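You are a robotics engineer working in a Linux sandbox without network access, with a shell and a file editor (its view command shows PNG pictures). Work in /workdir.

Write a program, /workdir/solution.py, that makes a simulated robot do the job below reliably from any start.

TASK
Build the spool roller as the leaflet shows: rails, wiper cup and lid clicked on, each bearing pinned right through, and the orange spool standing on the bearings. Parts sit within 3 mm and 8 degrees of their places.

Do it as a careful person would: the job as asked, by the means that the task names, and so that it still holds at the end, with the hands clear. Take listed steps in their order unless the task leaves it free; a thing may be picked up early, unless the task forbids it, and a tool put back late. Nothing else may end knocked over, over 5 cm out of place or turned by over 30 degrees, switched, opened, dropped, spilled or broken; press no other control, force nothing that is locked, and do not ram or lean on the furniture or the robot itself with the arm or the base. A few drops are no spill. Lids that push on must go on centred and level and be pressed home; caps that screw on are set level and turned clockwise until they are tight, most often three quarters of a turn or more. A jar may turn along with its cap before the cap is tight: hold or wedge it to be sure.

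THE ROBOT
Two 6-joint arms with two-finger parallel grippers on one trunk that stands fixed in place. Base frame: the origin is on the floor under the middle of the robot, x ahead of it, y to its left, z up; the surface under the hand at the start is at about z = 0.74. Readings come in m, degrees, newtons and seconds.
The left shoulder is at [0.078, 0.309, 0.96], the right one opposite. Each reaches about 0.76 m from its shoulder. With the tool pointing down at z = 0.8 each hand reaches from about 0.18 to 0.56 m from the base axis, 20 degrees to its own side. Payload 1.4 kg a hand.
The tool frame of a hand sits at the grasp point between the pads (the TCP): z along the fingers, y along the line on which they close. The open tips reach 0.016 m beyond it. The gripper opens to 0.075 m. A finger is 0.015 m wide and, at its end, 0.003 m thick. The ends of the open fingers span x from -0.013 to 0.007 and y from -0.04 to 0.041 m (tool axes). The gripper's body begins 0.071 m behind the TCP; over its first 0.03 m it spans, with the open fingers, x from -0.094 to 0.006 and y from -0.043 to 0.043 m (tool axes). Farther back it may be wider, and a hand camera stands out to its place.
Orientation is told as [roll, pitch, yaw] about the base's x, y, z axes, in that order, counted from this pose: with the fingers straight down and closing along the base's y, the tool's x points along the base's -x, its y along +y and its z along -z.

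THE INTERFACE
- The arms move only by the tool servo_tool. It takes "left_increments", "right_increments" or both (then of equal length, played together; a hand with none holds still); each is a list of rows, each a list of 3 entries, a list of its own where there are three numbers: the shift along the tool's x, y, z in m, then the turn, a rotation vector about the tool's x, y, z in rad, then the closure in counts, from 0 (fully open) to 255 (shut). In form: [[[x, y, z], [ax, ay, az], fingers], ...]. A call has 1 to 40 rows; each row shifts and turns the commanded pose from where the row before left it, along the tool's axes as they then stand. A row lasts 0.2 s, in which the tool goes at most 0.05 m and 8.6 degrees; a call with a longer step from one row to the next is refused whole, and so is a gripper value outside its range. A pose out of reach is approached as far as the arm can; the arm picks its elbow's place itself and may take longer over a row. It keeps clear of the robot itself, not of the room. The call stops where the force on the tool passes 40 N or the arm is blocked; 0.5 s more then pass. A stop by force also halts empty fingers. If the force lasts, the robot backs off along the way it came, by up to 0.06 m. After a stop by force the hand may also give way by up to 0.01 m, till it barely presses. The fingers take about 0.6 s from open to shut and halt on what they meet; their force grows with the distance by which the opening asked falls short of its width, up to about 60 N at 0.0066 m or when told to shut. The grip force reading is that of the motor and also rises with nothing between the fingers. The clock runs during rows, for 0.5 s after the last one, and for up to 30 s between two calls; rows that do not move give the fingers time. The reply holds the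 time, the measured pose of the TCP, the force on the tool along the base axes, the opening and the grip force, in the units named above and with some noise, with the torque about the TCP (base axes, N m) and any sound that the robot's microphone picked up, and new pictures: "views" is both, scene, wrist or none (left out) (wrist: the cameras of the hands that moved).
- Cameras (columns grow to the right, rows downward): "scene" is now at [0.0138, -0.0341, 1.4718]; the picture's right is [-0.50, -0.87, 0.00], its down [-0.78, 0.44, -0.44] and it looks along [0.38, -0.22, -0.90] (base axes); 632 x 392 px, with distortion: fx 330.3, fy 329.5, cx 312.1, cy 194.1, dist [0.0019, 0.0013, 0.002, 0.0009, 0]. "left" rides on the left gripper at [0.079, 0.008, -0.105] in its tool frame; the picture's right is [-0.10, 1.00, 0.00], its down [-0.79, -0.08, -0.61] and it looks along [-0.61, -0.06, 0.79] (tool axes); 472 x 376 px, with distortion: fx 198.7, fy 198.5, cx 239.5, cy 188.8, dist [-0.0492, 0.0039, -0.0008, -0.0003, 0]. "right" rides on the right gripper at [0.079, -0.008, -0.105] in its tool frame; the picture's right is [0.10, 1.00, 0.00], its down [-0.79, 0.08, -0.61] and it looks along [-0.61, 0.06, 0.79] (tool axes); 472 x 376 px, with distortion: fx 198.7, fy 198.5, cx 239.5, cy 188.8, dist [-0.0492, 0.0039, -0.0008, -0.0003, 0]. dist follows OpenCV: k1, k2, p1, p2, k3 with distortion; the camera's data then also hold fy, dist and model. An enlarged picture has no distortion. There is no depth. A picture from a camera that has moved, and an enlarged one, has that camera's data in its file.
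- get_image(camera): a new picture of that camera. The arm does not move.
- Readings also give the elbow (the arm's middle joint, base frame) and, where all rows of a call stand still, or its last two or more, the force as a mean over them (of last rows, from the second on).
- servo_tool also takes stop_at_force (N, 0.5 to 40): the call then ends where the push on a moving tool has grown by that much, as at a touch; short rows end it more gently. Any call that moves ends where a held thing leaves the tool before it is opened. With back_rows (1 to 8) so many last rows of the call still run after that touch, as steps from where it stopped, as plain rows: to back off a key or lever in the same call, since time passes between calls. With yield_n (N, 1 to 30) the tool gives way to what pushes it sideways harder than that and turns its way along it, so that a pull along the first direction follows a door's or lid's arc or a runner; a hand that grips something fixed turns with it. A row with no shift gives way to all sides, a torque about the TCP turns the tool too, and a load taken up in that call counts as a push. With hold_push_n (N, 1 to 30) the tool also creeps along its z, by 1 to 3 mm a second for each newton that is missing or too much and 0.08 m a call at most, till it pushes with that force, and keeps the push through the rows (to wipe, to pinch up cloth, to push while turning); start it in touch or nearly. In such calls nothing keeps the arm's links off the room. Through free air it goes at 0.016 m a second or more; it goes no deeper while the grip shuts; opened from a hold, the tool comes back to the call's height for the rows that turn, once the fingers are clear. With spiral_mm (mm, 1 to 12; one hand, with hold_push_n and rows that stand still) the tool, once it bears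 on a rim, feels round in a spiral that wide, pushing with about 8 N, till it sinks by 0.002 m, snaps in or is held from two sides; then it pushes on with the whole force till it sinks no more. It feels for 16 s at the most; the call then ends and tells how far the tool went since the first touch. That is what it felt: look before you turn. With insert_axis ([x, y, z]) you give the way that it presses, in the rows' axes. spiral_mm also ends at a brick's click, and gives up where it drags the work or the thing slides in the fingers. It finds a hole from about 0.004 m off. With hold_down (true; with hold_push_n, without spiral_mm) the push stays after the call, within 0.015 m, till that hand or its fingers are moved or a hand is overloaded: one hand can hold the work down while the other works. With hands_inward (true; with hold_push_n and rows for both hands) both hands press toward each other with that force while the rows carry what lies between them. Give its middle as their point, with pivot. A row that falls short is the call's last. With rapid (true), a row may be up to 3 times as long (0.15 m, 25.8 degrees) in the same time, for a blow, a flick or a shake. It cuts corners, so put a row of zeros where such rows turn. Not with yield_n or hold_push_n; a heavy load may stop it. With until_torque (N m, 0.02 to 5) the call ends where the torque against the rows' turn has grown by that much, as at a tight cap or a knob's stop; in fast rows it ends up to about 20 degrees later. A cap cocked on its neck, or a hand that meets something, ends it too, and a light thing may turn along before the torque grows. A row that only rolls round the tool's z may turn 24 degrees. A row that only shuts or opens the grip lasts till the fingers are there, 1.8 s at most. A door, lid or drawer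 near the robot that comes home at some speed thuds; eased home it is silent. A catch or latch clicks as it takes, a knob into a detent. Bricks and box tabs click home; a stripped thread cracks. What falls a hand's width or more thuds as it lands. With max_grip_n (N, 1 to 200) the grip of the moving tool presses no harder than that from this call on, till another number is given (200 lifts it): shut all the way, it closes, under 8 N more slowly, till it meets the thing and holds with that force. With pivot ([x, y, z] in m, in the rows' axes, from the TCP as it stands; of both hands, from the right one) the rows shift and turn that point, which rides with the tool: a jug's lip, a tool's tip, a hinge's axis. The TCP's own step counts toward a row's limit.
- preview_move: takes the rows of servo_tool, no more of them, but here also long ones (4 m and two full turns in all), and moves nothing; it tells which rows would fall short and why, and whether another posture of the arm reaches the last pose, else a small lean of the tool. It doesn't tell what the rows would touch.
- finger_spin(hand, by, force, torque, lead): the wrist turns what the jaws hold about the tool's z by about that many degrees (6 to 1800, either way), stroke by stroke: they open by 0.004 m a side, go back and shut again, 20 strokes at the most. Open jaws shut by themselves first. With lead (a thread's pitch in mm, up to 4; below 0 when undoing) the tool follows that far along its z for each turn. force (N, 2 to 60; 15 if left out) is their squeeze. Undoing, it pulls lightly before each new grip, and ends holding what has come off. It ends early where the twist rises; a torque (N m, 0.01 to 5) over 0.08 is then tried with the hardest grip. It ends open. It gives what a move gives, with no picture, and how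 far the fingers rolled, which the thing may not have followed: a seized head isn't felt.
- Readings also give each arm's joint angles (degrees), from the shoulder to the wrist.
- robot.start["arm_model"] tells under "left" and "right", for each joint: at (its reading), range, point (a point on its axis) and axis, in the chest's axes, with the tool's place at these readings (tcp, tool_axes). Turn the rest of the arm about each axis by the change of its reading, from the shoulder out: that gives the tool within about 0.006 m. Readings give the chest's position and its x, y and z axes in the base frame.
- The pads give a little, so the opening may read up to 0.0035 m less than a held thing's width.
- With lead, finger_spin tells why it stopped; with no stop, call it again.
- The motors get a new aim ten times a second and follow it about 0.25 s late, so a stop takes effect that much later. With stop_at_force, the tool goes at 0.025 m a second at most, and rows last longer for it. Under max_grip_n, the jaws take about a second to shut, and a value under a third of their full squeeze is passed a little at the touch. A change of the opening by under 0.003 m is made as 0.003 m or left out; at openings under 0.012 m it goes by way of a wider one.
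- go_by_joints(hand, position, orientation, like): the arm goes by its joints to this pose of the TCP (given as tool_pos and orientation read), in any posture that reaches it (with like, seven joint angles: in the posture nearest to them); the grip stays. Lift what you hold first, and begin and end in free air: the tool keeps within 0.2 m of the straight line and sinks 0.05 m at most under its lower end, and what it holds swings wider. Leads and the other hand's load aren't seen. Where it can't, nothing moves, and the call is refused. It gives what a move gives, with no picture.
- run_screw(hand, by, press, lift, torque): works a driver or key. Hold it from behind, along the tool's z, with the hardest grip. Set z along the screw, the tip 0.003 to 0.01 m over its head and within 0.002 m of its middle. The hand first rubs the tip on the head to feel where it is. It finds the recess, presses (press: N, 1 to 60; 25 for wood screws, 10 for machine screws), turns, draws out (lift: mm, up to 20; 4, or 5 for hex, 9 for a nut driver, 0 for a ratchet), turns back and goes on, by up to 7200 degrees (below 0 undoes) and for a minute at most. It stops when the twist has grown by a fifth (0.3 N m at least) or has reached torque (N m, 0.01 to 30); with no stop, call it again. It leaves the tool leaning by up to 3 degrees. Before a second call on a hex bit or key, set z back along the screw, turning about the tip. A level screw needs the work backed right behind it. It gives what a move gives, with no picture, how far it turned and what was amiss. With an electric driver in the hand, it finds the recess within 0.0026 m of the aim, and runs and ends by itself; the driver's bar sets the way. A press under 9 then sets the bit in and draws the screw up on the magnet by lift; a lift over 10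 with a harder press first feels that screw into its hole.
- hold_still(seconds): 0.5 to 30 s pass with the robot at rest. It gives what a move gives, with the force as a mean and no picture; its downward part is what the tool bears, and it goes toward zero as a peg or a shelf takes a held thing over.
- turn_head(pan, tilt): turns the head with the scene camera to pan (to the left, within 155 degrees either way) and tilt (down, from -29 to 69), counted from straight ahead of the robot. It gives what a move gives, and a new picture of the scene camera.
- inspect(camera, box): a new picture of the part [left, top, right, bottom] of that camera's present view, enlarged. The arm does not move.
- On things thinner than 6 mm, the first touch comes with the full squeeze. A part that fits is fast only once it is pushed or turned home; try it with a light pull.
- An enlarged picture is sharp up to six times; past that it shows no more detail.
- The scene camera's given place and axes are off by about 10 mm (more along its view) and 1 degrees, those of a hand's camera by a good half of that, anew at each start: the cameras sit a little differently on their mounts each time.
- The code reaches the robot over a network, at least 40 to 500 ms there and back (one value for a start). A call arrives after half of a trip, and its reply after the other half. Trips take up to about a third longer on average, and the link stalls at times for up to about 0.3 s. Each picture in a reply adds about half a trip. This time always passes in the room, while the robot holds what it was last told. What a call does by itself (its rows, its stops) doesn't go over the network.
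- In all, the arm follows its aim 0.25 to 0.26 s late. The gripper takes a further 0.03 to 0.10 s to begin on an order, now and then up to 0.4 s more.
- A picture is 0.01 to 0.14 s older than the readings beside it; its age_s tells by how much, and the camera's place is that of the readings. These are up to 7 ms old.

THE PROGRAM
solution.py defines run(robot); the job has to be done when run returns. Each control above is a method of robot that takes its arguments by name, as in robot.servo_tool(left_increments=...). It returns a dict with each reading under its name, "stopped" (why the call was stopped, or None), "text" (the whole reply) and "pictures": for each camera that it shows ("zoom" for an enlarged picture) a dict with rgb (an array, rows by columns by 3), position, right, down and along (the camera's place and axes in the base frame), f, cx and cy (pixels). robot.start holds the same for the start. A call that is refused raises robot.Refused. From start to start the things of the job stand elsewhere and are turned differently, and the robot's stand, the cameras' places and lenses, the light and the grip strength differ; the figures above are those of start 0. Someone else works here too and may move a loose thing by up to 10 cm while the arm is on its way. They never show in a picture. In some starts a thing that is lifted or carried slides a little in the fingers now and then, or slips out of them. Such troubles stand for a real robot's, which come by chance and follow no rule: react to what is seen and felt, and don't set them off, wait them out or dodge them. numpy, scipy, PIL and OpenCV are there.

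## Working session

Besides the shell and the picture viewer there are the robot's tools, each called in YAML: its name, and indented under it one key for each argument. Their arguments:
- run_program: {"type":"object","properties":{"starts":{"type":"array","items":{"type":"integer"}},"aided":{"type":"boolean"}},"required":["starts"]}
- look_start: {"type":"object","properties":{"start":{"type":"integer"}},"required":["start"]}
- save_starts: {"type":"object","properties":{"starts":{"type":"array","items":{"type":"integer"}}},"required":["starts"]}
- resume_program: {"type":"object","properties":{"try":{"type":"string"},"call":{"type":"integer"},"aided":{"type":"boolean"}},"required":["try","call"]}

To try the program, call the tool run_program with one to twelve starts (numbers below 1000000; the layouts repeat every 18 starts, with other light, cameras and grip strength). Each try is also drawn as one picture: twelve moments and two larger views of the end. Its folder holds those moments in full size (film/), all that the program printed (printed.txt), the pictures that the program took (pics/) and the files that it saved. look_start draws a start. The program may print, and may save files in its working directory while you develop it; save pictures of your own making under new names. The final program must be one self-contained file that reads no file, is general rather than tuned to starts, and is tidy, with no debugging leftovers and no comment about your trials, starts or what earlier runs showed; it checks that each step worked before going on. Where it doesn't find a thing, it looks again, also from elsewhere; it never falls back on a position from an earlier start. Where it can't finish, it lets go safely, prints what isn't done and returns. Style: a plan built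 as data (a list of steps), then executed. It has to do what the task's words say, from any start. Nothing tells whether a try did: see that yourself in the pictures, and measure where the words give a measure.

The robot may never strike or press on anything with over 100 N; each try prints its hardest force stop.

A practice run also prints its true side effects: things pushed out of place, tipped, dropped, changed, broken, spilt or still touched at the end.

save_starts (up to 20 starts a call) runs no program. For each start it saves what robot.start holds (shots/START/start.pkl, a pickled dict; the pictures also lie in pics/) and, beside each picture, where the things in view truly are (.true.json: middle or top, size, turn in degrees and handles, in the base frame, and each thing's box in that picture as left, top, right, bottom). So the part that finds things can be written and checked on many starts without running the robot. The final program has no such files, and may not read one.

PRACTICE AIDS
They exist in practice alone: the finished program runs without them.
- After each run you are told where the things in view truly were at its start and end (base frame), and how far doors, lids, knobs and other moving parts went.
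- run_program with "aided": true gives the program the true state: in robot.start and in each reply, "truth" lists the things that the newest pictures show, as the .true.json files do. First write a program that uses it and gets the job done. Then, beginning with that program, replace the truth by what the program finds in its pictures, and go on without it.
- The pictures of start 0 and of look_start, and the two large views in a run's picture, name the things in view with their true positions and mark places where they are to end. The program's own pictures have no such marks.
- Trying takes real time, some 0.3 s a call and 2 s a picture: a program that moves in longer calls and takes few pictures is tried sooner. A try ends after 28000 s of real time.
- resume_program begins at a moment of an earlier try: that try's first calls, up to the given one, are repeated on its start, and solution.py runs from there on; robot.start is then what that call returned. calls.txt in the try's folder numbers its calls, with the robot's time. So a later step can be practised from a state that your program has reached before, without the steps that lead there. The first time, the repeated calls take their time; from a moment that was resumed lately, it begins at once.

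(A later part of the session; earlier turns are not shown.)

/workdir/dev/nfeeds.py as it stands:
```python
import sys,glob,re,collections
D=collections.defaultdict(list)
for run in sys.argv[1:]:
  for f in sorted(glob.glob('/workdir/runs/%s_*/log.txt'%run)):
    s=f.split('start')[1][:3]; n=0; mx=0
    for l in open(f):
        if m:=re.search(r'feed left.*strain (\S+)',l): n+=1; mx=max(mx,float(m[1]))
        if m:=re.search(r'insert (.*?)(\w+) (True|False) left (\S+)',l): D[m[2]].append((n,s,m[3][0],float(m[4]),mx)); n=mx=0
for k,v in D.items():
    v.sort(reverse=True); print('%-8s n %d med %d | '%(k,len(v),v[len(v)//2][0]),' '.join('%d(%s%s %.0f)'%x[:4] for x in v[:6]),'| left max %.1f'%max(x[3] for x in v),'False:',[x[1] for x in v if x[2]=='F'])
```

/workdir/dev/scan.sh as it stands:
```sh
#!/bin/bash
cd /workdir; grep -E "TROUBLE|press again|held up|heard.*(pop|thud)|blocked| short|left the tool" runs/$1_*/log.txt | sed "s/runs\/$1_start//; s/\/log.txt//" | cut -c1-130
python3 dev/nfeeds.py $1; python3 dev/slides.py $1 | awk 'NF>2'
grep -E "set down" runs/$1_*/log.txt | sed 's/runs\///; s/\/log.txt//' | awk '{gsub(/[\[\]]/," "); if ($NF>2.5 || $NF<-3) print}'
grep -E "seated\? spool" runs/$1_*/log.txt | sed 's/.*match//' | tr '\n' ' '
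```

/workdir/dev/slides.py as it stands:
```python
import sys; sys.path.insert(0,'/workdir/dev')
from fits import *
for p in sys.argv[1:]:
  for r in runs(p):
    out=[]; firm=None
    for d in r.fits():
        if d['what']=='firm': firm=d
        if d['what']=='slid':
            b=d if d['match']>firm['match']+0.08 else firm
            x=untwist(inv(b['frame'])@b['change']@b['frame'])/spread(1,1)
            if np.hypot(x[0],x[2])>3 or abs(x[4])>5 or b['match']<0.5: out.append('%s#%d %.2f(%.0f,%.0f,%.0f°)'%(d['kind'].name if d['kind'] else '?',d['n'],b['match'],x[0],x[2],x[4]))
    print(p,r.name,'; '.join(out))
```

run_program:
  starts: [342,343,344,345,346,347,348,349,350,351,352,353]

```text
start 342: the program ran to its end; ended at 965 s after 617 calls; force stops 0; side effects: none; picture: runs/038_start342/film.png
truly, at the start (base frame, m): ball bearing middle [0.385, 0.04, 0.758], turned 0.0 degrees; white axle pin middle [0.403, 0.11, 0.759], turned 0.0 degrees; ball bearing middle [0.449, 0.04, 0.758], turned 0.0 degrees; white axle pin middle [0.451, 0.11, 0.759], turned 180.0 degrees; ball bearing middle [0.513, 0.04, 0.758], turned 0.0 degrees; white axle pin middle [0.499, 0.11, 0.759], turned 180.0 degrees; ball bearing middle [0.577, 0.04, 0.758], turned 0.0 degrees; white axle pin middle [0.547, 0.11, 0.759], turned 0.0 degrees; yellow felt plug middle [0.287, 0.056, 0.753], turned 147.0 degrees; orange filament spool middle [0.495, -0.35, 0.816], turned -85.0 degrees; blue rail middle [0.417, -0.205, 0.758], turned -95.0 degrees; blue rail middle [0.486, -0.28, 0.758], turned -68.0 degrees; green wiper cup middle [0.329, -0.106, 0.754], turned -105.0 degrees; green wiper lid middle [0.303, -0.193, 0.752], turned -178.0 degrees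; roller base middle [0.482, -0.11, 0.75], turned -90.0 degrees; blue whistle middle [0.407, 0.363, 0.748], turned -10.0 degrees
truly, at the end (base frame, m): ball bearing middle [0.547, -0.091, 0.778], turned 0.0 degrees; white axle pin middle [0.547, -0.086, 0.779], turned -180.0 degrees; ball bearing middle [0.463, -0.091, 0.778], turned 178.0 degrees; white axle pin middle [0.463, -0.086, 0.779], turned -180.0 degrees; ball bearing middle [0.547, -0.132, 0.778], turned -179.0 degrees; white axle pin middle [0.547, -0.136, 0.779], turned -180.0 degrees; ball bearing middle [0.463, -0.131, 0.778], turned 180.0 degrees; white axle pin middle [0.463, -0.136, 0.779], turned -180.0 degrees; yellow felt plug middle [0.411, -0.111, 0.777], turned 123.0 degrees; orange filament spool middle [0.505, -0.113, 0.852], turned -1.0 degrees; blue rail middle [0.505, -0.091, 0.77], turned -90.0 degrees; blue rail middle [0.505, -0.132, 0.77], turned -90.0 degrees; green wiper cup middle [0.411, -0.111, 0.766], turned 179.0 degrees; green wiper lid middle [0.411, -0.111, 0.786], turned 171.0 degrees; blue whistle middle [0.407, 0.363, 0.748], turned -10.0 degrees; white toy box right lid wing middle [0.388, 0.557, 0.741], turned to 0.0 degrees (shut 90.0, open 0.0)
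truly, parts that move: white toy box right lid wing turns from 90 (shut) to 0 (open) degrees: 0 at the start, 0 to 0 on the way, 0 at the end
The spool roller is built.

start 343: the program ran to its end; ended at 908 s after 602 calls; force stops 0; side effects: none; picture: runs/038_start343/film.png
truly, at the start (base frame, m): ball bearing middle [0.385, 0.09, 0.758], turned 0.0 degrees; white axle pin middle [0.403, 0.161, 0.759], turned 0.0 degrees; ball bearing middle [0.449, 0.09, 0.758], turned 0.0 degrees; white axle pin middle [0.451, 0.161, 0.759], turned 180.0 degrees; ball bearing middle [0.513, 0.09, 0.758], turned 0.0 degrees; white axle pin middle [0.499, 0.161, 0.759], turned 180.0 degrees; ball bearing middle [0.577, 0.09, 0.758], turned 0.0 degrees; white axle pin middle [0.547, 0.161, 0.759], turned 0.0 degrees; yellow felt plug middle [0.31, -0.06, 0.753], turned 156.0 degrees; orange filament spool middle [0.495, -0.3, 0.816], turned -85.0 degrees; blue rail middle [0.437, -0.137, 0.758], turned -89.0 degrees; blue rail middle [0.523, -0.221, 0.758], turned -119.0 degrees; green wiper cup middle [0.306, 0.064, 0.754], turned -14.0 degrees; green wiper lid middle [0.292, -0.133, 0.752], turned -29.0 degrees; roller base middle [0.482, -0.06, 0.75], turned -90.0 degrees; blue whistle middle [0.407, 0.413, 0.748], turned -10.0 degrees
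truly, at the end (base frame, m): ball bearing middle [0.547, -0.04, 0.778], turned 0.0 degrees; white axle pin middle [0.547, -0.035, 0.779], turned 180.0 degrees; ball bearing middle [0.462, -0.039, 0.778], turned 0.0 degrees; white axle pin middle [0.463, -0.034, 0.779], turned 180.0 degrees; ball bearing middle [0.548, -0.081, 0.778], turned 0.0 degrees; white axle pin middle [0.547, -0.085, 0.779], turned -1.0 degrees; ball bearing middle [0.462, -0.079, 0.778], turned 1.0 degrees; white axle pin middle [0.463, -0.085, 0.779], turned -1.0 degrees; yellow felt plug middle [0.41, -0.059, 0.777], turned 146.0 degrees; orange filament spool middle [0.505, -0.06, 0.852], turned 0.0 degrees; blue rail middle [0.505, -0.039, 0.77], turned -90.0 degrees; blue rail middle [0.505, -0.08, 0.77], turned -91.0 degrees; green wiper cup middle [0.411, -0.06, 0.766], turned 0.0 degrees; green wiper lid middle [0.411, -0.06, 0.786], turned -40.0 degrees; blue whistle middle [0.407, 0.413, 0.748], turned -10.0 degrees; white toy box right lid wing middle [0.387, 0.607, 0.741], turned to 0.0 degrees (shut 90.0, open 0.0)
truly, parts that move: white toy box right lid wing turns from 90 (shut) to 0 (open) degrees: 0 at the start, 0 to 0 on the way, 0 at the end
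right rail: the fingers have met something
The spool roller is built.

start 344: the program ran to its end; ended at 902 s after 576 calls; force stops 0; side effects: none; picture: runs/038_start344/film.png
truly, at the start (base frame, m): ball bearing middle [0.435, 0.09, 0.758], turned 0.0 degrees; white axle pin middle [0.453, 0.16, 0.759], turned 0.0 degrees; ball bearing middle [0.499, 0.09, 0.758], turned 0.0 degrees; white axle pin middle [0.501, 0.16, 0.759], turned 180.0 degrees; ball bearing middle [0.563, 0.09, 0.758], turned 0.0 degrees; white axle pin middle [0.549, 0.16, 0.759], turned 180.0 degrees; ball bearing middle [0.627, 0.09, 0.758], turned 0.0 degrees; white axle pin middle [0.597, 0.16, 0.759], turned 0.0 degrees; yellow felt plug middle [0.621, 0.031, 0.753], turned 33.0 degrees; orange filament spool middle [0.545, -0.3, 0.816], turned -85.0 degrees; blue rail middle [0.454, -0.135, 0.758], turned -99.0 degrees; blue rail middle [0.578, -0.233, 0.758], turned -98.0 degrees; green wiper cup middle [0.38, -0.031, 0.754], turned -29.0 degrees; green wiper lid middle [0.348, -0.174, 0.752], turned 180.0 degrees; white toy box right lid wing middle [0.438, 0.607, 0.741], turned to 0.0 degrees (shut 90.0, open 0.0); blue whistle middle [0.457, 0.413, 0.748], turned -10.0 degrees
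truly, at the end (base frame, m): ball bearing middle [0.597, -0.04, 0.778], turned 0.0 degrees; white axle pin middle [0.597, -0.035, 0.779], turned 180.0 degrees; ball bearing middle [0.513, -0.04, 0.778], turned 0.0 degrees; white axle pin middle [0.513, -0.035, 0.779], turned -180.0 degrees; ball bearing middle [0.597, -0.081, 0.778], turned 0.0 degrees; white axle pin middle [0.597, -0.086, 0.779], turned 180.0 degrees; ball bearing middle [0.512, -0.081, 0.778], turned 0.0 degrees; white axle pin middle [0.513, -0.085, 0.779], turned 180.0 degrees; yellow felt plug middle [0.462, -0.06, 0.777], turned 21.0 degrees; orange filament spool middle [0.555, -0.06, 0.852], turned 1.0 degrees; blue rail middle [0.555, -0.04, 0.77], turned -90.0 degrees; blue rail middle [0.555, -0.081, 0.77], turned -90.0 degrees; green wiper cup middle [0.461, -0.06, 0.766], turned -1.0 degrees; green wiper lid middle [0.461, -0.06, 0.786], turned -175.0 degrees; blue whistle middle [0.457, 0.413, 0.748], turned -10.0 degrees; white toy box right lid wing middle [0.438, 0.607, 0.741], turned to 0.0 degrees (shut 90.0, open 0.0)
truly, parts that move: white toy box right lid wing turns from 90 (shut) to 0 (open) degrees: 0 at the start, 0 to 0 on the way, 0 at the end
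felt plug: the plug is not where it was
The spool roller is built.

start 345: the program ran to its end; ended at 1103 s after 679 calls; force stops 0; side effects: none; picture: runs/038_start345/film.png
truly, at the start (base frame, m): ball bearing middle [0.435, 0.09, 0.758], turned 0.0 degrees; white axle pin middle [0.453, 0.16, 0.759], turned 0.0 degrees; ball bearing middle [0.499, 0.09, 0.758], turned 0.0 degrees; white axle pin middle [0.501, 0.16, 0.759], turned 180.0 degrees; ball bearing middle [0.563, 0.09, 0.758], turned 0.0 degrees; white axle pin middle [0.549, 0.16, 0.759], turned 180.0 degrees; ball bearing middle [0.627, 0.09, 0.758], turned 0.0 degrees; white axle pin middle [0.597, 0.16, 0.759], turned 0.0 degrees; yellow felt plug middle [0.369, -0.111, 0.753], turned 140.0 degrees; orange filament spool middle [0.545, -0.3, 0.816], turned -85.0 degrees; blue rail middle [0.488, -0.133, 0.758], turned -96.0 degrees; blue rail middle [0.465, -0.209, 0.758], turned -110.0 degrees; green wiper cup middle [0.339, 0.054, 0.754], turned 82.0 degrees; green wiper lid middle [0.427, 0.007, 0.752], turned 1.0 degrees; white toy box right lid wing middle [0.438, 0.607, 0.741], turned to 0.0 degrees (shut 90.0, open 0.0); blue whistle middle [0.457, 0.413, 0.748], turned -10.0 degrees
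truly, at the end (base frame, m): ball bearing middle [0.597, -0.041, 0.778], turned 180.0 degrees; white axle pin middle [0.597, -0.036, 0.779], turned 180.0 degrees; ball bearing middle [0.513, -0.04, 0.778], turned 0.0 degrees; white axle pin middle [0.513, -0.035, 0.779], turned 179.0 degrees; ball bearing middle [0.597, -0.081, 0.778], turned 179.0 degrees; white axle pin middle [0.597, -0.086, 0.779], turned 179.0 degrees; ball bearing middle [0.512, -0.08, 0.778], turned 178.0 degrees; white axle pin middle [0.512, -0.085, 0.779], turned 179.0 degrees; orange filament spool middle [0.555, -0.06, 0.852], turned 0.0 degrees; blue rail middle [0.555, -0.04, 0.77], turned -90.0 degrees; blue rail middle [0.555, -0.081, 0.77], turned -91.0 degrees; green wiper cup middle [0.461, -0.061, 0.766], turned 90.0 degrees; green wiper lid middle [0.461, -0.061, 0.786], turned -9.0 degrees; blue whistle middle [0.457, 0.413, 0.748], turned -10.0 degrees; white toy box right lid wing middle [0.438, 0.607, 0.741], turned to 0.0 degrees (shut 90.0, open 0.0); white toy box lid flap middle [0.54, 0.52, 0.741], turned to 0.0 degrees (shut 90.0, open 0.0)
truly, parts that move: white toy box right lid wing turns from 90 (shut) to 0 (open) degrees: 0 at the start, 0 to 0 on the way, 0 at the end; white toy box lid flap turns from 90 (shut) to 0 (open) degrees: 0 at the start, 0 to 0 on the way, 0 at the end
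far left bearing: the bearing has left the fingers
The spool roller is built.

start 346: the program ran to its end; ended at 945 s after 618 calls; force stops 0; side effects: none; picture: runs/038_start346/film.png
truly, at the start (base frame, m): ball bearing middle [0.435, 0.19, 0.758], turned 0.0 degrees; white axle pin middle [0.453, 0.26, 0.759], turned 0.0 degrees; ball bearing middle [0.499, 0.19, 0.758], turned 0.0 degrees; white axle pin middle [0.501, 0.26, 0.759], turned 180.0 degrees; ball bearing middle [0.563, 0.19, 0.758], turned 0.0 degrees; white axle pin middle [0.549, 0.26, 0.759], turned 180.0 degrees; ball bearing middle [0.627, 0.19, 0.758], turned 0.0 degrees; white axle pin middle [0.597, 0.26, 0.759], turned 0.0 degrees; yellow felt plug middle [0.378, 0.146, 0.753], turned -63.0 degrees; orange filament spool middle [0.545, -0.2, 0.816], turned -85.0 degrees; blue rail middle [0.55, -0.042, 0.758], turned -73.0 degrees; blue rail middle [0.497, -0.131, 0.758], turned -76.0 degrees; green wiper cup middle [0.392, 0.244, 0.754], turned -120.0 degrees; green wiper lid middle [0.384, -0.008, 0.752], turned -90.0 degrees; roller base middle [0.532, 0.04, 0.75], turned -90.0 degrees; blue whistle middle [0.457, 0.513, 0.748], turned -10.0 degrees
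truly, at the end (base frame, m): ball bearing middle [0.598, 0.059, 0.778], turned -116.0 degrees; white axle pin middle [0.598, 0.065, 0.779], turned 180.0 degrees; ball bearing middle [0.513, 0.06, 0.778], turned -1.0 degrees; white axle pin middle [0.513, 0.065, 0.779], turned 180.0 degrees; ball bearing middle [0.598, 0.018, 0.778], turned -10.0 degrees; white axle pin middle [0.597, 0.013, 0.779], turned 179.0 degrees; ball bearing middle [0.512, 0.019, 0.778], turned -1.0 degrees; white axle pin middle [0.512, 0.015, 0.779], turned 179.0 degrees; yellow felt plug middle [0.461, 0.039, 0.777], turned -70.0 degrees; orange filament spool middle [0.555, 0.041, 0.852], turned 0.0 degrees; blue rail middle [0.555, 0.06, 0.77], turned -90.0 degrees; blue rail middle [0.555, 0.019, 0.77], turned -91.0 degrees; green wiper cup middle [0.461, 0.04, 0.766], turned -180.0 degrees; green wiper lid middle [0.461, 0.04, 0.786], turned -80.0 degrees; blue whistle middle [0.457, 0.513, 0.748], turned -10.0 degrees; yellow boat middle [0.567, 0.52, 0.75], turned 8.0 degrees
The spool roller is built.

start 347: the program ran to its end; ended at 1103 s after 628 calls; force stops 0; side effects: none; picture: runs/038_start347/film.png
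truly, at the start (base frame, m): ball bearing middle [0.285, 0.14, 0.758], turned 0.0 degrees; white axle pin middle [0.303, 0.21, 0.759], turned 0.0 degrees; ball bearing middle [0.349, 0.14, 0.758], turned 0.0 degrees; white axle pin middle [0.351, 0.21, 0.759], turned 180.0 degrees; ball bearing middle [0.413, 0.14, 0.758], turned 0.0 degrees; white axle pin middle [0.399, 0.21, 0.759], turned 180.0 degrees; ball bearing middle [0.477, 0.14, 0.758], turned 0.0 degrees; white axle pin middle [0.447, 0.21, 0.759], turned 0.0 degrees; yellow felt plug middle [0.442, 0.271, 0.753], turned -69.0 degrees; orange filament spool middle [0.395, -0.25, 0.816], turned -85.0 degrees; blue rail middle [0.375, -0.108, 0.758], turned -97.0 degrees; blue rail middle [0.287, -0.175, 0.758], turned -107.0 degrees; green wiper cup middle [0.232, 0.207, 0.754], turned 17.0 degrees; green wiper lid middle [0.195, -0.059, 0.752], turned -1.0 degrees; roller base middle [0.382, -0.01, 0.75], turned -90.0 degrees; blue whistle middle [0.307, 0.463, 0.748], turned -10.0 degrees
truly, at the end (base frame, m): ball bearing middle [0.447, -0.03, 0.778], turned 0.0 degrees; white axle pin middle [0.447, 0.015, 0.779], turned 180.0 degrees; ball bearing middle [0.447, 0.011, 0.778], turned 0.0 degrees; white axle pin middle [0.363, 0.015, 0.779], turned -180.0 degrees; ball bearing middle [0.362, 0.011, 0.778], turned 1.0 degrees; white axle pin middle [0.447, -0.036, 0.779], turned 0.0 degrees; ball bearing middle [0.362, -0.03, 0.778], turned 178.0 degrees; white axle pin middle [0.363, -0.035, 0.779], turned 180.0 degrees; yellow felt plug middle [0.311, -0.01, 0.777], turned -114.0 degrees; orange filament spool middle [0.405, -0.01, 0.852], turned 1.0 degrees; blue rail middle [0.405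, 0.01, 0.77], turned -90.0 degrees; blue rail middle [0.405, -0.031, 0.77], turned -90.0 degrees; green wiper cup middle [0.311, -0.01, 0.766], turned 1.0 degrees; green wiper lid middle [0.311, -0.01, 0.786], turned -3.0 degrees; blue whistle middle [0.307, 0.463, 0.748], turned -10.0 degrees; yellow boat middle [0.417, 0.47, 0.75], turned 8.0 degrees
left rail: the rail is not where it was
The spool roller is built.

start 348: the program ran to its end; ended at 920 s after 562 calls; force stops 0; side effects: none; picture: runs/038_start348/film.png
truly, at the start (base frame, m): ball bearing middle [0.385, 0.04, 0.758], turned 0.0 degrees; white axle pin middle [0.403, 0.11, 0.759], turned 0.0 degrees; ball bearing middle [0.449, 0.04, 0.758], turned 0.0 degrees; white axle pin middle [0.451, 0.11, 0.759], turned 180.0 degrees; ball bearing middle [0.513, 0.04, 0.758], turned 0.0 degrees; white axle pin middle [0.499, 0.11, 0.759], turned 180.0 degrees; ball bearing middle [0.577, 0.04, 0.758], turned 0.0 degrees; white axle pin middle [0.547, 0.11, 0.759], turned 0.0 degrees; yellow felt plug middle [0.584, -0.024, 0.753], turned 133.0 degrees; orange filament spool middle [0.495, -0.35, 0.816], turned -85.0 degrees; blue rail middle [0.393, -0.194, 0.758], turned -95.0 degrees; blue rail middle [0.46, -0.272, 0.758], turned -74.0 degrees; green wiper cup middle [0.288, 0.056, 0.754], turned 55.0 degrees; green wiper lid middle [0.355, -0.077, 0.752], turned -58.0 degrees; blue whistle middle [0.407, 0.363, 0.748], turned -10.0 degrees; white toy box right lid wing middle [0.388, 0.557, 0.741], turned to 0.0 degrees (shut 90.0, open 0.0)
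truly, at the end (base frame, m): ball bearing middle [0.548, -0.09, 0.778], turned 0.0 degrees; white axle pin middle [0.547, -0.085, 0.779], turned 180.0 degrees; ball bearing middle [0.463, -0.09, 0.778], turned 180.0 degrees; white axle pin middle [0.463, -0.085, 0.779], turned 180.0 degrees; ball bearing middle [0.547, -0.131, 0.778], turned -180.0 degrees; white axle pin middle [0.547, -0.136, 0.779], turned 180.0 degrees; ball bearing middle [0.462, -0.131, 0.778], turned -180.0 degrees; white axle pin middle [0.463, -0.136, 0.779], turned 180.0 degrees; yellow felt plug middle [0.411, -0.11, 0.777], turned 131.0 degrees; orange filament spool middle [0.505, -0.11, 0.852], turned 0.0 degrees; blue rail middle [0.505, -0.09, 0.77], turned -90.0 degrees; blue rail middle [0.505, -0.131, 0.77], turned -90.0 degrees; green wiper cup middle [0.411, -0.11, 0.766], turned 0.0 degrees; green wiper lid middle [0.411, -0.11, 0.786], turned -69.0 degrees; blue whistle middle [0.407, 0.363, 0.748], turned -10.0 degrees; white toy box right lid wing middle [0.388, 0.557, 0.741], turned to 0.0 degrees (shut 90.0, open 0.0)
truly, parts that move: white toy box right lid wing turns from 90 (shut) to 0 (open) degrees: 0 at the start, 0 to 0 on the way, 0 at the end
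The spool roller is built.

start 349: the program ran to its end; ended at 898 s after 570 calls; force stops 0; side effects: none; picture: runs/038_start349/film.png
truly, at the start (base frame, m): ball bearing middle [0.435, 0.19, 0.758], turned 0.0 degrees; white axle pin middle [0.453, 0.26, 0.759], turned 0.0 degrees; ball bearing middle [0.499, 0.19, 0.758], turned 0.0 degrees; white axle pin middle [0.501, 0.26, 0.759], turned 180.0 degrees; ball bearing middle [0.563, 0.19, 0.758], turned 0.0 degrees; white axle pin middle [0.549, 0.26, 0.759], turned 180.0 degrees; ball bearing middle [0.627, 0.19, 0.758], turned 0.0 degrees; white axle pin middle [0.597, 0.26, 0.759], turned 0.0 degrees; yellow felt plug middle [0.39, 0.031, 0.753], turned -112.0 degrees; orange filament spool middle [0.545, -0.2, 0.816], turned -85.0 degrees; blue rail middle [0.427, -0.056, 0.758], turned -100.0 degrees; blue rail middle [0.588, -0.06, 0.758], turned -88.0 degrees; green wiper cup middle [0.456, 0.132, 0.754], turned 102.0 degrees; green wiper lid middle [0.391, 0.147, 0.752], turned -22.0 degrees; blue whistle middle [0.457, 0.513, 0.748], turned -10.0 degrees; roller base middle [0.532, 0.04, 0.75], turned -90.0 degrees
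truly, at the end (base frame, m): ball bearing middle [0.597, 0.061, 0.778], turned 0.0 degrees; white axle pin middle [0.597, 0.065, 0.779], turned -180.0 degrees; ball bearing middle [0.512, 0.059, 0.778], turned 0.0 degrees; white axle pin middle [0.512, 0.065, 0.779], turned -180.0 degrees; ball bearing middle [0.597, 0.02, 0.778], turned 1.0 degrees; white axle pin middle [0.597, 0.015, 0.779], turned -179.0 degrees; ball bearing middle [0.512, 0.019, 0.778], turned -179.0 degrees; white axle pin middle [0.513, 0.014, 0.779], turned -179.0 degrees; yellow felt plug middle [0.46, 0.039, 0.777], turned -107.0 degrees; orange filament spool middle [0.555, 0.04, 0.852], turned 1.0 degrees; blue rail middle [0.555, 0.06, 0.77], turned -90.0 degrees; blue rail middle [0.555, 0.019, 0.77], turned -89.0 degrees; green wiper cup middle [0.461, 0.04, 0.766], turned 90.0 degrees; green wiper lid middle [0.461, 0.04, 0.786], turned -33.0 degrees; blue whistle middle [0.457, 0.513, 0.748], turned -10.0 degrees; yellow boat middle [0.567, 0.52, 0.75], turned 8.0 degrees
The spool roller is built.

start 350: the program ran to its end; ended at 1050 s after 569 calls; force stops 0; side effects: none; picture: runs/038_start350/film.png
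truly, at the start (base frame, m): ball bearing middle [0.335, 0.14, 0.758], turned 0.0 degrees; white axle pin middle [0.353, 0.21, 0.759], turned 0.0 degrees; ball bearing middle [0.399, 0.14, 0.758], turned 0.0 degrees; white axle pin middle [0.401, 0.21, 0.759], turned 180.0 degrees; ball bearing middle [0.463, 0.14, 0.758], turned 0.0 degrees; white axle pin middle [0.449, 0.21, 0.759], turned 180.0 degrees; ball bearing middle [0.527, 0.14, 0.758], turned 0.0 degrees; white axle pin middle [0.497, 0.21, 0.759], turned 0.0 degrees; yellow felt plug middle [0.368, 0.337, 0.753], turned -152.0 degrees; orange filament spool middle [0.445, -0.25, 0.816], turned -85.0 degrees; blue rail middle [0.392, -0.076, 0.758], turned -86.0 degrees; blue rail middle [0.369, -0.164, 0.758], turned -121.0 degrees; green wiper cup middle [0.27, 0.038, 0.754], turned 143.0 degrees; green wiper lid middle [0.264, -0.122, 0.752], turned 132.0 degrees; roller base middle [0.432, -0.01, 0.75], turned -90.0 degrees; blue whistle middle [0.357, 0.463, 0.748], turned -10.0 degrees
truly, at the end (base frame, m): ball bearing middle [0.413, 0.011, 0.778], turned -1.0 degrees; white axle pin middle [0.498, 0.015, 0.779], turned 180.0 degrees; ball bearing middle [0.498, 0.01, 0.778], turned 0.0 degrees; white axle pin middle [0.413, 0.016, 0.779], turned 180.0 degrees; ball bearing middle [0.498, -0.03, 0.778], turned 0.0 degrees; white axle pin middle [0.497, -0.035, 0.779], turned 0.0 degrees; ball bearing middle [0.413, -0.03, 0.778], turned -180.0 degrees; white axle pin middle [0.413, -0.035, 0.779], turned -180.0 degrees; yellow felt plug middle [0.361, -0.009, 0.777], turned 158.0 degrees; orange filament spool middle [0.455, -0.009, 0.852], turned 0.0 degrees; blue rail middle [0.455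, 0.011, 0.77], turned -90.0 degrees; blue rail middle [0.455, -0.03, 0.77], turned -90.0 degrees; green wiper cup middle [0.361, -0.01, 0.766], turned 89.0 degrees; green wiper lid middle [0.361, -0.01, 0.786], turned 126.0 degrees; blue whistle middle [0.357, 0.463, 0.748], turned -10.0 degrees; yellow boat middle [0.467, 0.47, 0.75], turned 8.0 degrees
The spool roller is built.

start 351: the program ran to its end; ended at 1092 s after 555 calls; force stops 0; side effects: none; picture: runs/038_start351/film.png
truly, at the start (base frame, m): ball bearing middle [0.335, 0.19, 0.758], turned 0.0 degrees; white axle pin middle [0.353, 0.26, 0.759], turned 0.0 degrees; ball bearing middle [0.399, 0.19, 0.758], turned 0.0 degrees; white axle pin middle [0.401, 0.26, 0.759], turned 180.0 degrees; ball bearing middle [0.463, 0.19, 0.758], turned 0.0 degrees; white axle pin middle [0.449, 0.26, 0.759], turned 180.0 degrees; ball bearing middle [0.527, 0.19, 0.758], turned 0.0 degrees; white axle pin middle [0.497, 0.26, 0.759], turned 0.0 degrees; yellow felt plug middle [0.451, 0.116, 0.753], turned 53.0 degrees; orange filament spool middle [0.445, -0.2, 0.816], turned -85.0 degrees; blue rail middle [0.424, -0.062, 0.758], turned -87.0 degrees; blue rail middle [0.424, -0.12, 0.758], turned -104.0 degrees; green wiper cup middle [0.269, 0.132, 0.754], turned 158.0 degrees; green wiper lid middle [0.256, -0.128, 0.752], turned 15.0 degrees; roller base middle [0.432, 0.04, 0.75], turned -90.0 degrees; blue whistle middle [0.357, 0.513, 0.748], turned -10.0 degrees
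truly, at the end (base frame, m): ball bearing middle [0.497, 0.06, 0.778], turned 0.0 degrees; white axle pin middle [0.497, 0.066, 0.779], turned -180.0 degrees; ball bearing middle [0.412, 0.061, 0.778], turned -178.0 degrees; white axle pin middle [0.413, 0.065, 0.779], turned 1.0 degrees; ball bearing middle [0.497, 0.02, 0.778], turned 0.0 degrees; white axle pin middle [0.497, 0.015, 0.779], turned -180.0 degrees; ball bearing middle [0.412, 0.02, 0.778], turned 0.0 degrees; white axle pin middle [0.413, 0.014, 0.779], turned 0.0 degrees; yellow felt plug middle [0.361, 0.041, 0.777], turned 38.0 degrees; orange filament spool middle [0.455, 0.041, 0.852], turned 0.0 degrees; blue rail middle [0.455, 0.061, 0.77], turned -90.0 degrees; blue rail middle [0.455, 0.02, 0.77], turned -90.0 degrees; green wiper cup middle [0.361, 0.041, 0.766], turned 90.0 degrees; green wiper lid middle [0.361, 0.041, 0.786], turned 10.0 degrees; blue whistle middle [0.357, 0.513, 0.748], turned -10.0 degrees; yellow boat middle [0.467, 0.52, 0.75], turned 8.0 degrees
felt plug: the plug is not where it was
The spool roller is built.

start 352: the program ran to its end; ended at 1070 s after 635 calls; force stops 0; side effects: none; picture: runs/038_start352/film.png
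truly, at the start (base frame, m): ball bearing middle [0.435, 0.09, 0.758], turned 0.0 degrees; white axle pin middle [0.453, 0.16, 0.759], turned 0.0 degrees; ball bearing middle [0.499, 0.09, 0.758], turned 0.0 degrees; white axle pin middle [0.501, 0.16, 0.759], turned 180.0 degrees; ball bearing middle [0.563, 0.09, 0.758], turned 0.0 degrees; white axle pin middle [0.549, 0.16, 0.759], turned 180.0 degrees; ball bearing middle [0.627, 0.09, 0.758], turned 0.0 degrees; white axle pin middle [0.597, 0.16, 0.759], turned 0.0 degrees; yellow felt plug middle [0.396, -0.22, 0.753], turned 106.0 degrees; orange filament spool middle [0.545, -0.3, 0.816], turned -85.0 degrees; blue rail middle [0.46, -0.149, 0.75], turned 72.0 degrees; blue rail middle [0.533, -0.236, 0.758], turned -95.0 degrees; green wiper cup middle [0.436, 0.035, 0.754], turned -105.0 degrees; green wiper lid middle [0.333, -0.091, 0.752], turned 36.0 degrees; roller base middle [0.532, -0.06, 0.75], turned -90.0 degrees; blue whistle middle [0.457, 0.413, 0.748], turned -10.0 degrees
truly, at the end (base frame, m): ball bearing middle [0.597, -0.041, 0.778], turned -1.0 degrees; white axle pin middle [0.597, -0.036, 0.779], turned 180.0 degrees; ball bearing middle [0.513, -0.04, 0.778], turned -3.0 degrees; white axle pin middle [0.513, -0.035, 0.779], turned 179.0 degrees; ball bearing middle [0.597, -0.082, 0.778], turned -2.0 degrees; white axle pin middle [0.597, -0.087, 0.779], turned 180.0 degrees; ball bearing middle [0.512, -0.081, 0.778], turned -170.0 degrees; white axle pin middle [0.512, -0.086, 0.779], turned 180.0 degrees; orange filament spool middle [0.555, -0.059, 0.852], turned 1.0 degrees; blue rail middle [0.555, -0.081, 0.77], turned 90.0 degrees; blue rail middle [0.555,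 -0.04, 0.77], turned -91.0 degrees; green wiper cup middle [0.461, -0.061, 0.766], turned -90.0 degrees; green wiper lid middle [0.461, -0.061, 0.786], turned 31.0 degrees; blue whistle middle [0.457, 0.413, 0.748], turned -10.0 degrees; white toy box right lid wing middle [0.438, 0.607, 0.741], turned to 0.0 degrees (shut 90.0, open 0.0); white toy box lid flap middle [0.54, 0.52, 0.741], turned to 0.0 degrees (shut 90.0, open 0.0)
truly, parts that move: white toy box right lid wing turns from 90 (shut) to 0 (open) degrees: 0 at the start, 0 to 0 on the way, 0 at the end; white toy box lid flap turns from 90 (shut) to 0 (open) degrees: 0 at the start, 0 to 0 on the way, 0 at the end
The spool roller is built.

start 353: the program ran to its end; ended at 1017 s after 587 calls; force stops 0; side effects: none; picture: runs/038_start353/film.png
truly, at the start (base frame, m): ball bearing middle [0.285, 0.09, 0.758], turned 0.0 degrees; white axle pin middle [0.303, 0.16, 0.759], turned 0.0 degrees; ball bearing middle [0.349, 0.09, 0.758], turned 0.0 degrees; white axle pin middle [0.351, 0.16, 0.759], turned 180.0 degrees; ball bearing middle [0.413, 0.09, 0.758], turned 0.0 degrees; white axle pin middle [0.399, 0.16, 0.759], turned 180.0 degrees; ball bearing middle [0.477, 0.09, 0.758], turned 0.0 degrees; white axle pin middle [0.447, 0.16, 0.759], turned 0.0 degrees; yellow felt plug middle [0.459, 0.058, 0.753], turned 3.0 degrees; orange filament spool middle [0.395, -0.3, 0.816], turned -85.0 degrees; blue rail middle [0.414, -0.149, 0.758], turned -73.0 degrees; blue rail middle [0.269, -0.155, 0.758], turned -77.0 degrees; green wiper cup middle [0.261, 0.015, 0.754], turned -27.0 degrees; green wiper lid middle [0.195, -0.026, 0.752], turned -36.0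 degrees; roller base middle [0.382, -0.06, 0.75], turned -90.0 degrees; blue whistle middle [0.307, 0.413, 0.748], turned -10.0 degrees
truly, at the end (base frame, m): ball bearing middle [0.448, -0.039, 0.778], turned -180.0 degrees; white axle pin middle [0.447, -0.034, 0.779], turned -180.0 degrees; ball bearing middle [0.448, -0.08, 0.778], turned 0.0 degrees; white axle pin middle [0.363, -0.035, 0.779], turned 0.0 degrees; ball bearing middle [0.363, -0.039, 0.778], turned -178.0 degrees; white axle pin middle [0.448, -0.085, 0.779], turned 0.0 degrees; ball bearing middle [0.363, -0.081, 0.778], turned -176.0 degrees; white axle pin middle [0.363, -0.085, 0.779], turned -180.0 degrees; yellow felt plug middle [0.311, -0.06, 0.777], turned -22.0 degrees; orange filament spool middle [0.405, -0.059, 0.852], turned 1.0 degrees; blue rail middle [0.405, -0.039, 0.77], turned -90.0 degrees; blue rail middle [0.405, -0.08, 0.77], turned 90.0 degrees; green wiper cup middle [0.311, -0.06, 0.766], turned -1.0 degrees; green wiper lid middle [0.311, -0.06, 0.786], turned -36.0 degrees; blue whistle middle [0.307, 0.413, 0.748], turned -10.0 degrees; yellow boat middle [0.417, 0.42, 0.75], turned 8.0 degrees
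The spool roller is built.
```

```bash
cd /workdir; dev/scan.sh 038
```

```text
343:   held up [-1.5   9.99 -9.17]
343:TROUBLE right rail the fingers have met something
343:   !! 265.1 stopped in row 2 (right hand): the arm was blocked; the commanded pose is now the measured one ['heard: snap', 'st
344:TROUBLE felt plug the plug is not where it was
345:   !! 181.2 stopped in row 3 (right hand): the held thing left the tool; the commanded pose is now the measured one ['stopped 
345:TROUBLE far left bearing the bearing has left the fingers
346:   !! 114.6 stopped in row 2 (right hand): the arm was blocked; the commanded pose is now the measured one ['heard: snap', 'st
347:TROUBLE left rail the rail is not where it was
349:   !! 537.2 None ['heard: pop']
351:   !! 771.8 stopped in row 2 (right hand): the held thing left the tool; the commanded pose is now the measured one ['stopped 
351:TROUBLE felt plug the plug is not where it was
352:   !! 273.8 stopped in row 2 (right hand): the arm was blocked; the commanded pose is now the measured one ['stopped in row 2 
352:  press again right rail True
rail     n 24 med 6 |  22(352T 0) 18(346T -0) 10(353T 1) 9(350T 1) 8(343T -1) 8(342T 1) | left max 1.0 False: []
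bearing  n 48 med 6 |  30(342T 16) 27(346T 14) 13(352T 14) 11(352T 15) 11(346T 14) 9(347T 16) | left max 16.8 False: []
pin      n 48 med 14 |  36(345T 12) 27(353T 12) 26(342T 10) 20(344T 9) 17(350T 9) 17(349T 10) | left max 11.9 False: []
cup      n 12 med 7 |  32(345T 2) 9(350T 2) 9(347T 1) 8(348T 2) 8(346T 2) 8(344T 2) | left max 2.4 False: []
plug     n 12 med 8 |  25(347T 5) 12(342T 5) 10(349T 4) 10(345T 1) 10(343T 3) 9(348T 6) | left max 6.3 False: []
lid      n 12 med 12 |  14(345T -2) 13(352T -1) 13(351T -0) 13(346T -2) 13(344T -2) 13(343T -0) | left max 0.7 False: []
spool    n 12 med 9 |  12(342T -0) 11(349T -2) 11(346T -1) 11(345T -0) 10(351T 0) 10(344T -0) | left max 0.7 False: []
038 346 plug#79 0.76(0,2,-5°)
038 350 spool#88 0.83(-1,4,2°)
038 351 rail#12 0.67(0,3,-1°)
 0.83 [ 0.02 -1.4  -0.12]  0.80 [ 0.39 -0.67 -0.21]  0.77 [ 0.37  0.17 -0.35]  0.79 [ 0.55  0.97 -0.57]  0.84 [ 0.45  1.25 -0.12]  0.83 [0.01 0.12 0.18]  0.86 [ 0.23  0.67 -0.34]  0.84 [ 0.38 -0.04 -0.09]  0.83 [ 0.26  0.29 -0.12]  0.85 [ 0.17  1.18 -0.07]  0.84 [0.33 1.47 0.17]  0.82 [ 0.18  0.79 -0.02] 
```

```bash
cd /workdir && cat src/p6_reach.py
```

```text
# ---------------------------------------------------------------- choosing grips and ways

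LOOK_BACK = 55      # mm that the hand stands back from a part to look at it
BACK_OFF = 40       # mm that it draws back after letting go
LIFT = 30           # mm that a part is lifted straight up
SLACK = 6           # mm between each open finger and the part
EASE = 2.5          # mm by which each finger at least leaves a part that is seated
DETOUR = 2.5        # the cost of setting a part down on the way
SQUEEZING_BY = 10   # the cost of a way that leaves the hand no berth
CHEST = Shape().box((-200, 178), (-450, 450), (800, 868), 300), np.eye(4)


def clearance(points, bodies):
    """The least distance of points from the table, the robot's chest plate and the bodies."""
    least = points[:, 2].min() - TABLE
    for shape, T in (CHEST, *bodies):
        least = min(least, shape.distance(apply(inv(T), points)))
    return least


def hand_is_clear(poses, gap, bodies, margin=0):
    """Whether the hand keeps off everything; the farther from the fingertips, the wider the berth."""
    skin = hand_shape(round(gap), True).skin
    back = np.maximum(-skin[:, 2] / MM, -skin[:, 0] / MM - 20)
    return all(clearance(apply(np.array(poses), skin[zone]).reshape(-1, 3), bodies) >= (berth + margin) * MM
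               for zone, berth in ((back <= 11, 1), ((back > 11) & (back <= 60), 2.5), (back > 60, 5)))


def drawing_back(T, length=BACK_OFF):
    return [T @ shift(z=-share * length) for share in (0, 0.2, 0.5, 1)]


def widest_opening(T, width, bodies):
    """The gap in mm to which the fingers can open round a part at a pose of the tool, and draw back."""
    gaps = [width + 2 * e for e in (SLACK, 4.5, 3)]
    return next((gap for gap in gaps if hand_is_clear(drawing_back(T), gap, bodies)), width + 2 * EASE)


def awkwardness(arm, poses, lift=0 * EZ, back=0, force=0 * EZ):
    """The cost of tool poses from which an arm also has to lift, to stand back, and to press."""
    outline = np.vstack(hand_shape(20, True).hulls)
    tilt = angle(poses[..., :3, 2], -EZ)
    usable = tilt < 62
    usable[usable] = (poses[usable][:, 2, :3] @ outline.T).min(1) + poses[usable][:, 2, 3] > TABLE
    costs, poses = np.full(usable.shape, np.inf), poses[usable]
    if len(poses):
        q, lifted, behind = arm.joints_for(np.array([poses, moved(poses, lift), poses @ shift(z=-back)]))
        room = arm.chain.room(np.array([q, lifted, behind])).min(0)
        room = np.minimum(room, arm.chain.room(q + arm.lean_into(q, force)) + 3)
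        wrist, elbow = np.degrees(q[:, 4:]) / (60, 120), np.degrees(q[:, 2] - arm.chain.bend)
        cost = (tilt[usable] / 30) ** 2 + 3 * np.exp(-room.clip(0) / 5) + (wrist ** 2).sum(1) + np.exp((30 - elbow) / 8)
        costs[usable] = np.where(room > 2.5, cost, np.inf)
    return costs


def cheapest(poses, costs, way, gap, bodies):
    """The cheapest of the tool's poses whose way is clear; a tight one only if there is no other."""
    for (margin, extra), k in product(((0, 0), (-2.5, SQUEEZING_BY)), np.argsort(costs)[:24]):
        if np.isfinite(costs[k]) and hand_is_clear(way(poses[k]), gap, bodies, margin):
            return costs[k] + extra, poses[k]
    return np.inf, None


def best_pick(arm, kind, place, grip, bodies, rolls=(0,)):
    """The cost and the tool's pose for taking a part from a place, or for setting it down there."""
    poses = (place @ kind.symmetries @ inv(grip.hold))[:, None] @ shift(z=8) @ turn(EX, rolls) @ shift(z=-8)
    costs = awkwardness(arm, poses, LIFT * MM * EZ, LOOK_BACK) + np.abs(rolls) / 7
    return cheapest(poses.reshape(-1, 4, 4), costs.ravel(), lambda T: drawing_back(T, LOOK_BACK),
                    grip.width + 2 * SLACK, bodies)


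def best_fitting(arm, seat, frame, grip, bodies):
    """The cost and the tool's pose for putting a held part on its seat."""
    way_in = frame[:3, :3] @ seat.way_in
    poses = frame @ seat.pose @ seat.symmetries @ inv(grip.hold)
    out, end = seat.stand_off(frame), -way_in * seat.let_go * MM
    costs = awkwardness(arm, poses, out, BACK_OFF, way_in * 25 * seat.clicks)
    return cheapest(poses, costs, lambda T: [moved(T, out), *drawing_back(moved(T, end))],
                    grip.width + 2 * EASE, bodies)


def best_pinch(arm, seat, frame, out, higher, bodies):
    """The cost and the tool's pose for straddling a rail and the head of a pin that is out by some mm.
    The hand is rolled a little, so that the inner fingertip stays above the pin's tip, and it may be
    raised by some mm more."""
    middle = frame @ pose(p=seat.pose[:3, 3]) @ shift(y=seat.side * (out + PIN_HEAD - RAIL_WIDTH) / 2)
    poses = middle @ turn(EY, -np.array(LEANS)) @ turn(EX, -6 * seat.side) @ FINGERS_DOWN @ shift(z=-19.8 - higher)
    return cheapest(poses, awkwardness(arm, poses, back=BACK_OFF), drawing_back,
                    RAIL_WIDTH + PIN_HEAD + out + 10, bodies)


def vantage(arm, target, height, turned, bodies):
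    """A pose in free air from which the hand's camera sees the bench around a target."""
    lean, roll, yaw = turned
    way = (target - arm.chain.origin) * (1, 1, 0)
    spot = arm.chain.origin + unit(way) * np.clip(np.linalg.norm(way) - 0.06, 0.28, 0.39 + 0.003 * lean)
    T = (pose(p=(*spot[:2], TABLE + height * MM)) @ turn(EZ, np.degrees(np.arctan2(way[1], way[0])))
         @ turn(EY, -lean) @ turn(EX, roll * SIDES[arm.side]) @ turn(EZ, yaw * SIDES[arm.side]) @ FINGERS_DOWN)
    while T[2, 3] < TABLE + 0.22 and not hand_is_clear([T], WIDE_OPEN, bodies, 24):
        T = moved(T, 0.02 * EZ)
    return T


def meeting(holder, viewer, hold, spot, bodies):
    """Tool poses, low over the bench, at which one hand shows the underside of a part to the other's camera."""
    side = SIDES[holder.side]
    for height, yaw, back in product((80, 110, 140, 180), (20, 35, 5), (0, 40)):
        frame = pose(p=spot) @ shift(-back, 40 * side, height) @ turn(EZ, -side * yaw)
        shown = frame @ turn(EX, -65 * side) @ inv(hold)
        looking = frame @ shift(y=-75 * side, z=-5) @ turn(EZ, 90 * side) @ turn(EY, -52) @ FINGERS_DOWN
        if all(arm.chain.room(arm.joints_for(T)) > 6 and hand_is_clear([T], gap, bodies, 16)
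               for arm, T, gap in ((holder, shown, 30), (viewer, looking, WIDE_OPEN))):
            return shown, looking
    raise Trouble("the hands have no room to meet")


def free_spots(arms, part, bounds, bodies):
    """A few places on the mat, well apart, where both arms can reach a part that is set down."""
    xs, ys = (np.arange(low + 0.035, high - 0.035, 0.02) for low, high in bounds.T)
    spots = np.array([(x, y, TABLE) for x, y in product(xs, ys) if x > 0.27])
    ground = np.vstack([apply(T, shape.skin) for shape, T in bodies])[:, :2]
    room = KDTree(ground).query(spots[:, :2])[0] - part.kind.size / 2
    reach = np.max([np.linalg.norm((spots - arm.chain.origin)[:, :2], axis=1) for arm in arms], 0)
    merit = np.minimum(room, 0.045) - 0.5 * reach.clip(0.42) - 0.05 * np.linalg.norm(spots - part.middle, axis=1)
    chosen = []
    for k in np.argsort(-merit):
        if len(chosen) < 6 and room[k] > 8 * MM and all(np.linalg.norm(spots[k] - s) > 0.07 for s in chosen):
            chosen.append(spots[k])
    return chosen


def stopping_places(kind, spots, lean=0):
    return [moved(turn(EZ, yaw) @ kind.resting(rest, lean), spot) for spot in spots for rest in kind.rests
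            if rest.steady and not rest.holder for yaw in rest.yaws[::2]]


@dataclass
class Carry:
    cost: float
    part: Part
    arm: Arm
    grip: Grip
    stop: np.ndarray        # where the part is set down to be taken anew, or None if it goes to its seat
    topples: bool           # it is left leaning there, to fall onto its face
    mishaps: int = 0


def cheapest_carry(carries):
    return min(filter(None, carries), key=lambda carry: carry.cost, default=None)


def plan_carry(arms, part, seat, frame, bodies, spots=(), leans=(0,)):
    """The first carry of the cheapest route from a part's place to its seat, or None. On the way the part
    may be set down at the spots, with any of the leans. Places and grips form a graph; a link's cost is
    first guessed without regard to obstacles, and checked once it is used."""
    kind = part.kind
    hands = [(arm, g) for arm in arms for g in kind.grips if spots or g.for_fitting]
    leaving = [part.pose] + [stop for lean in leans for stop in stopping_places(kind, spots, lean)]
    upright = len(stopping_places(kind, spots))
    settled = [0] + list(range(1, upright + 1)) * len(leans)
    turned = np.array(leaving)[:, None] @ kind.symmetries[::1 + len(kind.symmetries) // 36]
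    guesses = np.array([awkwardness(arm, turned @ inv(g.hold), LIFT * MM * EZ, LOOK_BACK).min(1) for arm, g in hands])
    count, end = len(leaving), len(leaving) + len(hands)
    links = np.full((end + 1, end + 1), np.inf)
    links[:count, count:end] = [0.01 + g.cost for _, g in hands]
    links[count:end, 1:count] = DETOUR * (1 + (np.arange(1, count) > upright))
    links[count:end, end] = [0.01 if g.for_fitting else np.inf for _, g in hands]
    hopes = np.zeros_like(links)
    hopes[:count, count:end], hopes[count:end, :count] = guesses.T[settled], guesses

    def true_cost(a, b):
        arm, g = hands[(a if a >= count else b) - count]
        if b == end:
            return max(best_fitting(arm, seat, frame, replace(g, hold=g.hold @ turn(EZ, key)), bodies)[0]
                       for key in range(0, 90 if seat.keyed else 1, 15))
        place = leaving[b if a >= count else settled[a]]
        return best_pick(arm, kind, place, g, bodies, (0,) if a else kind.rolls)[0]

    checked = set()
    while len(checked) < 600:
        costs, before = dijkstra(links + hopes, indices=0, return_predecessors=True)
        if not np.isfinite(costs[end]):
            break
        route = [end]
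        while route[0]:
            route.insert(0, before[route[0]])
        unchecked = [link for link in zip(route, route[1:]) if link not in checked]
        if not unchecked:
            stop = None if route[2] == end else leaving[route[2]]
            log("   route", route, len(checked))  #D
            return Carry(costs[end], part, *hands[route[1] - count], stop, upright < route[2] < end)
        link = unchecked[-1] if unchecked[-1][1] == end else unchecked[0]
        hopes[link] = true_cost(*link)
        checked.add(link)
    log("   no route", len(checked))  #D
    return None


def way_through_air(arm, goal, load, bodies):
    """Postures from where the arm is to the goal, as low as keeps the hand and its load clear."""
    skin = np.vstack([hand_shape(round(arm.gap), True).skin, *(apply(T, s.skin) for s, T in load)])
    ends = np.array([arm.q, arm.joints_for(goal)])
    if not arm.chain.room(ends[1]) > -1:
        raise Trouble("a place is out of the arm's reach")
    up = np.zeros((2, 6))
    up[:, 1:3] = EZ @ np.linalg.pinv(arm.chain.levers(ends)[:, 1:3], rcond=0.05)
    at_ends = [clearance(apply(T, skin), bodies) for T in arm.pose_at(ends)]
    best, widest = None, -np.inf
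    for rise in ((0, 0), (20, 20), (40, 40), (0, 60), (60, 0), (70, 70), (40, 120), (120, 40), (120, 120), (180, 180)):
        tops = np.clip(ends + up * np.array(rise)[:, None] * MM, arm.chain.low + 0.03, arm.chain.high - 0.03)
        corners = [ends[0], *tops, ends[1]]
        way = np.vstack([np.linspace(a, b, int(np.abs((b - a) * STIFFNESS ** 0.5).max() / 0.3) + 2)[1:]
                         for a, b in zip(corners, corners[1:]) if np.abs(b - a).max() > 1e-6] or ends[1:])
        poses = arm.pose_at(way)
        from_ends = np.linalg.norm(poses[:, None, :3, 3] - arm.pose_at(ends)[:, :3, 3], axis=2)
        wanted = np.minimum((at_ends + 0.15 * from_ends).min(1) - 1.5 * MM, (28 if load else 20) * MM)
        spare = np.inf
        for T, need in zip(poses, wanted):
            spare = min(spare, clearance(apply(T, skin), bodies) - need)
            if spare < widest:
                break
        if spare > widest:
            best, widest = way, spare
        if widest >= 0:
            break
    log("   way rise", rise, "spare %.1f" % (widest / MM), len(best))  #D
    return best
```

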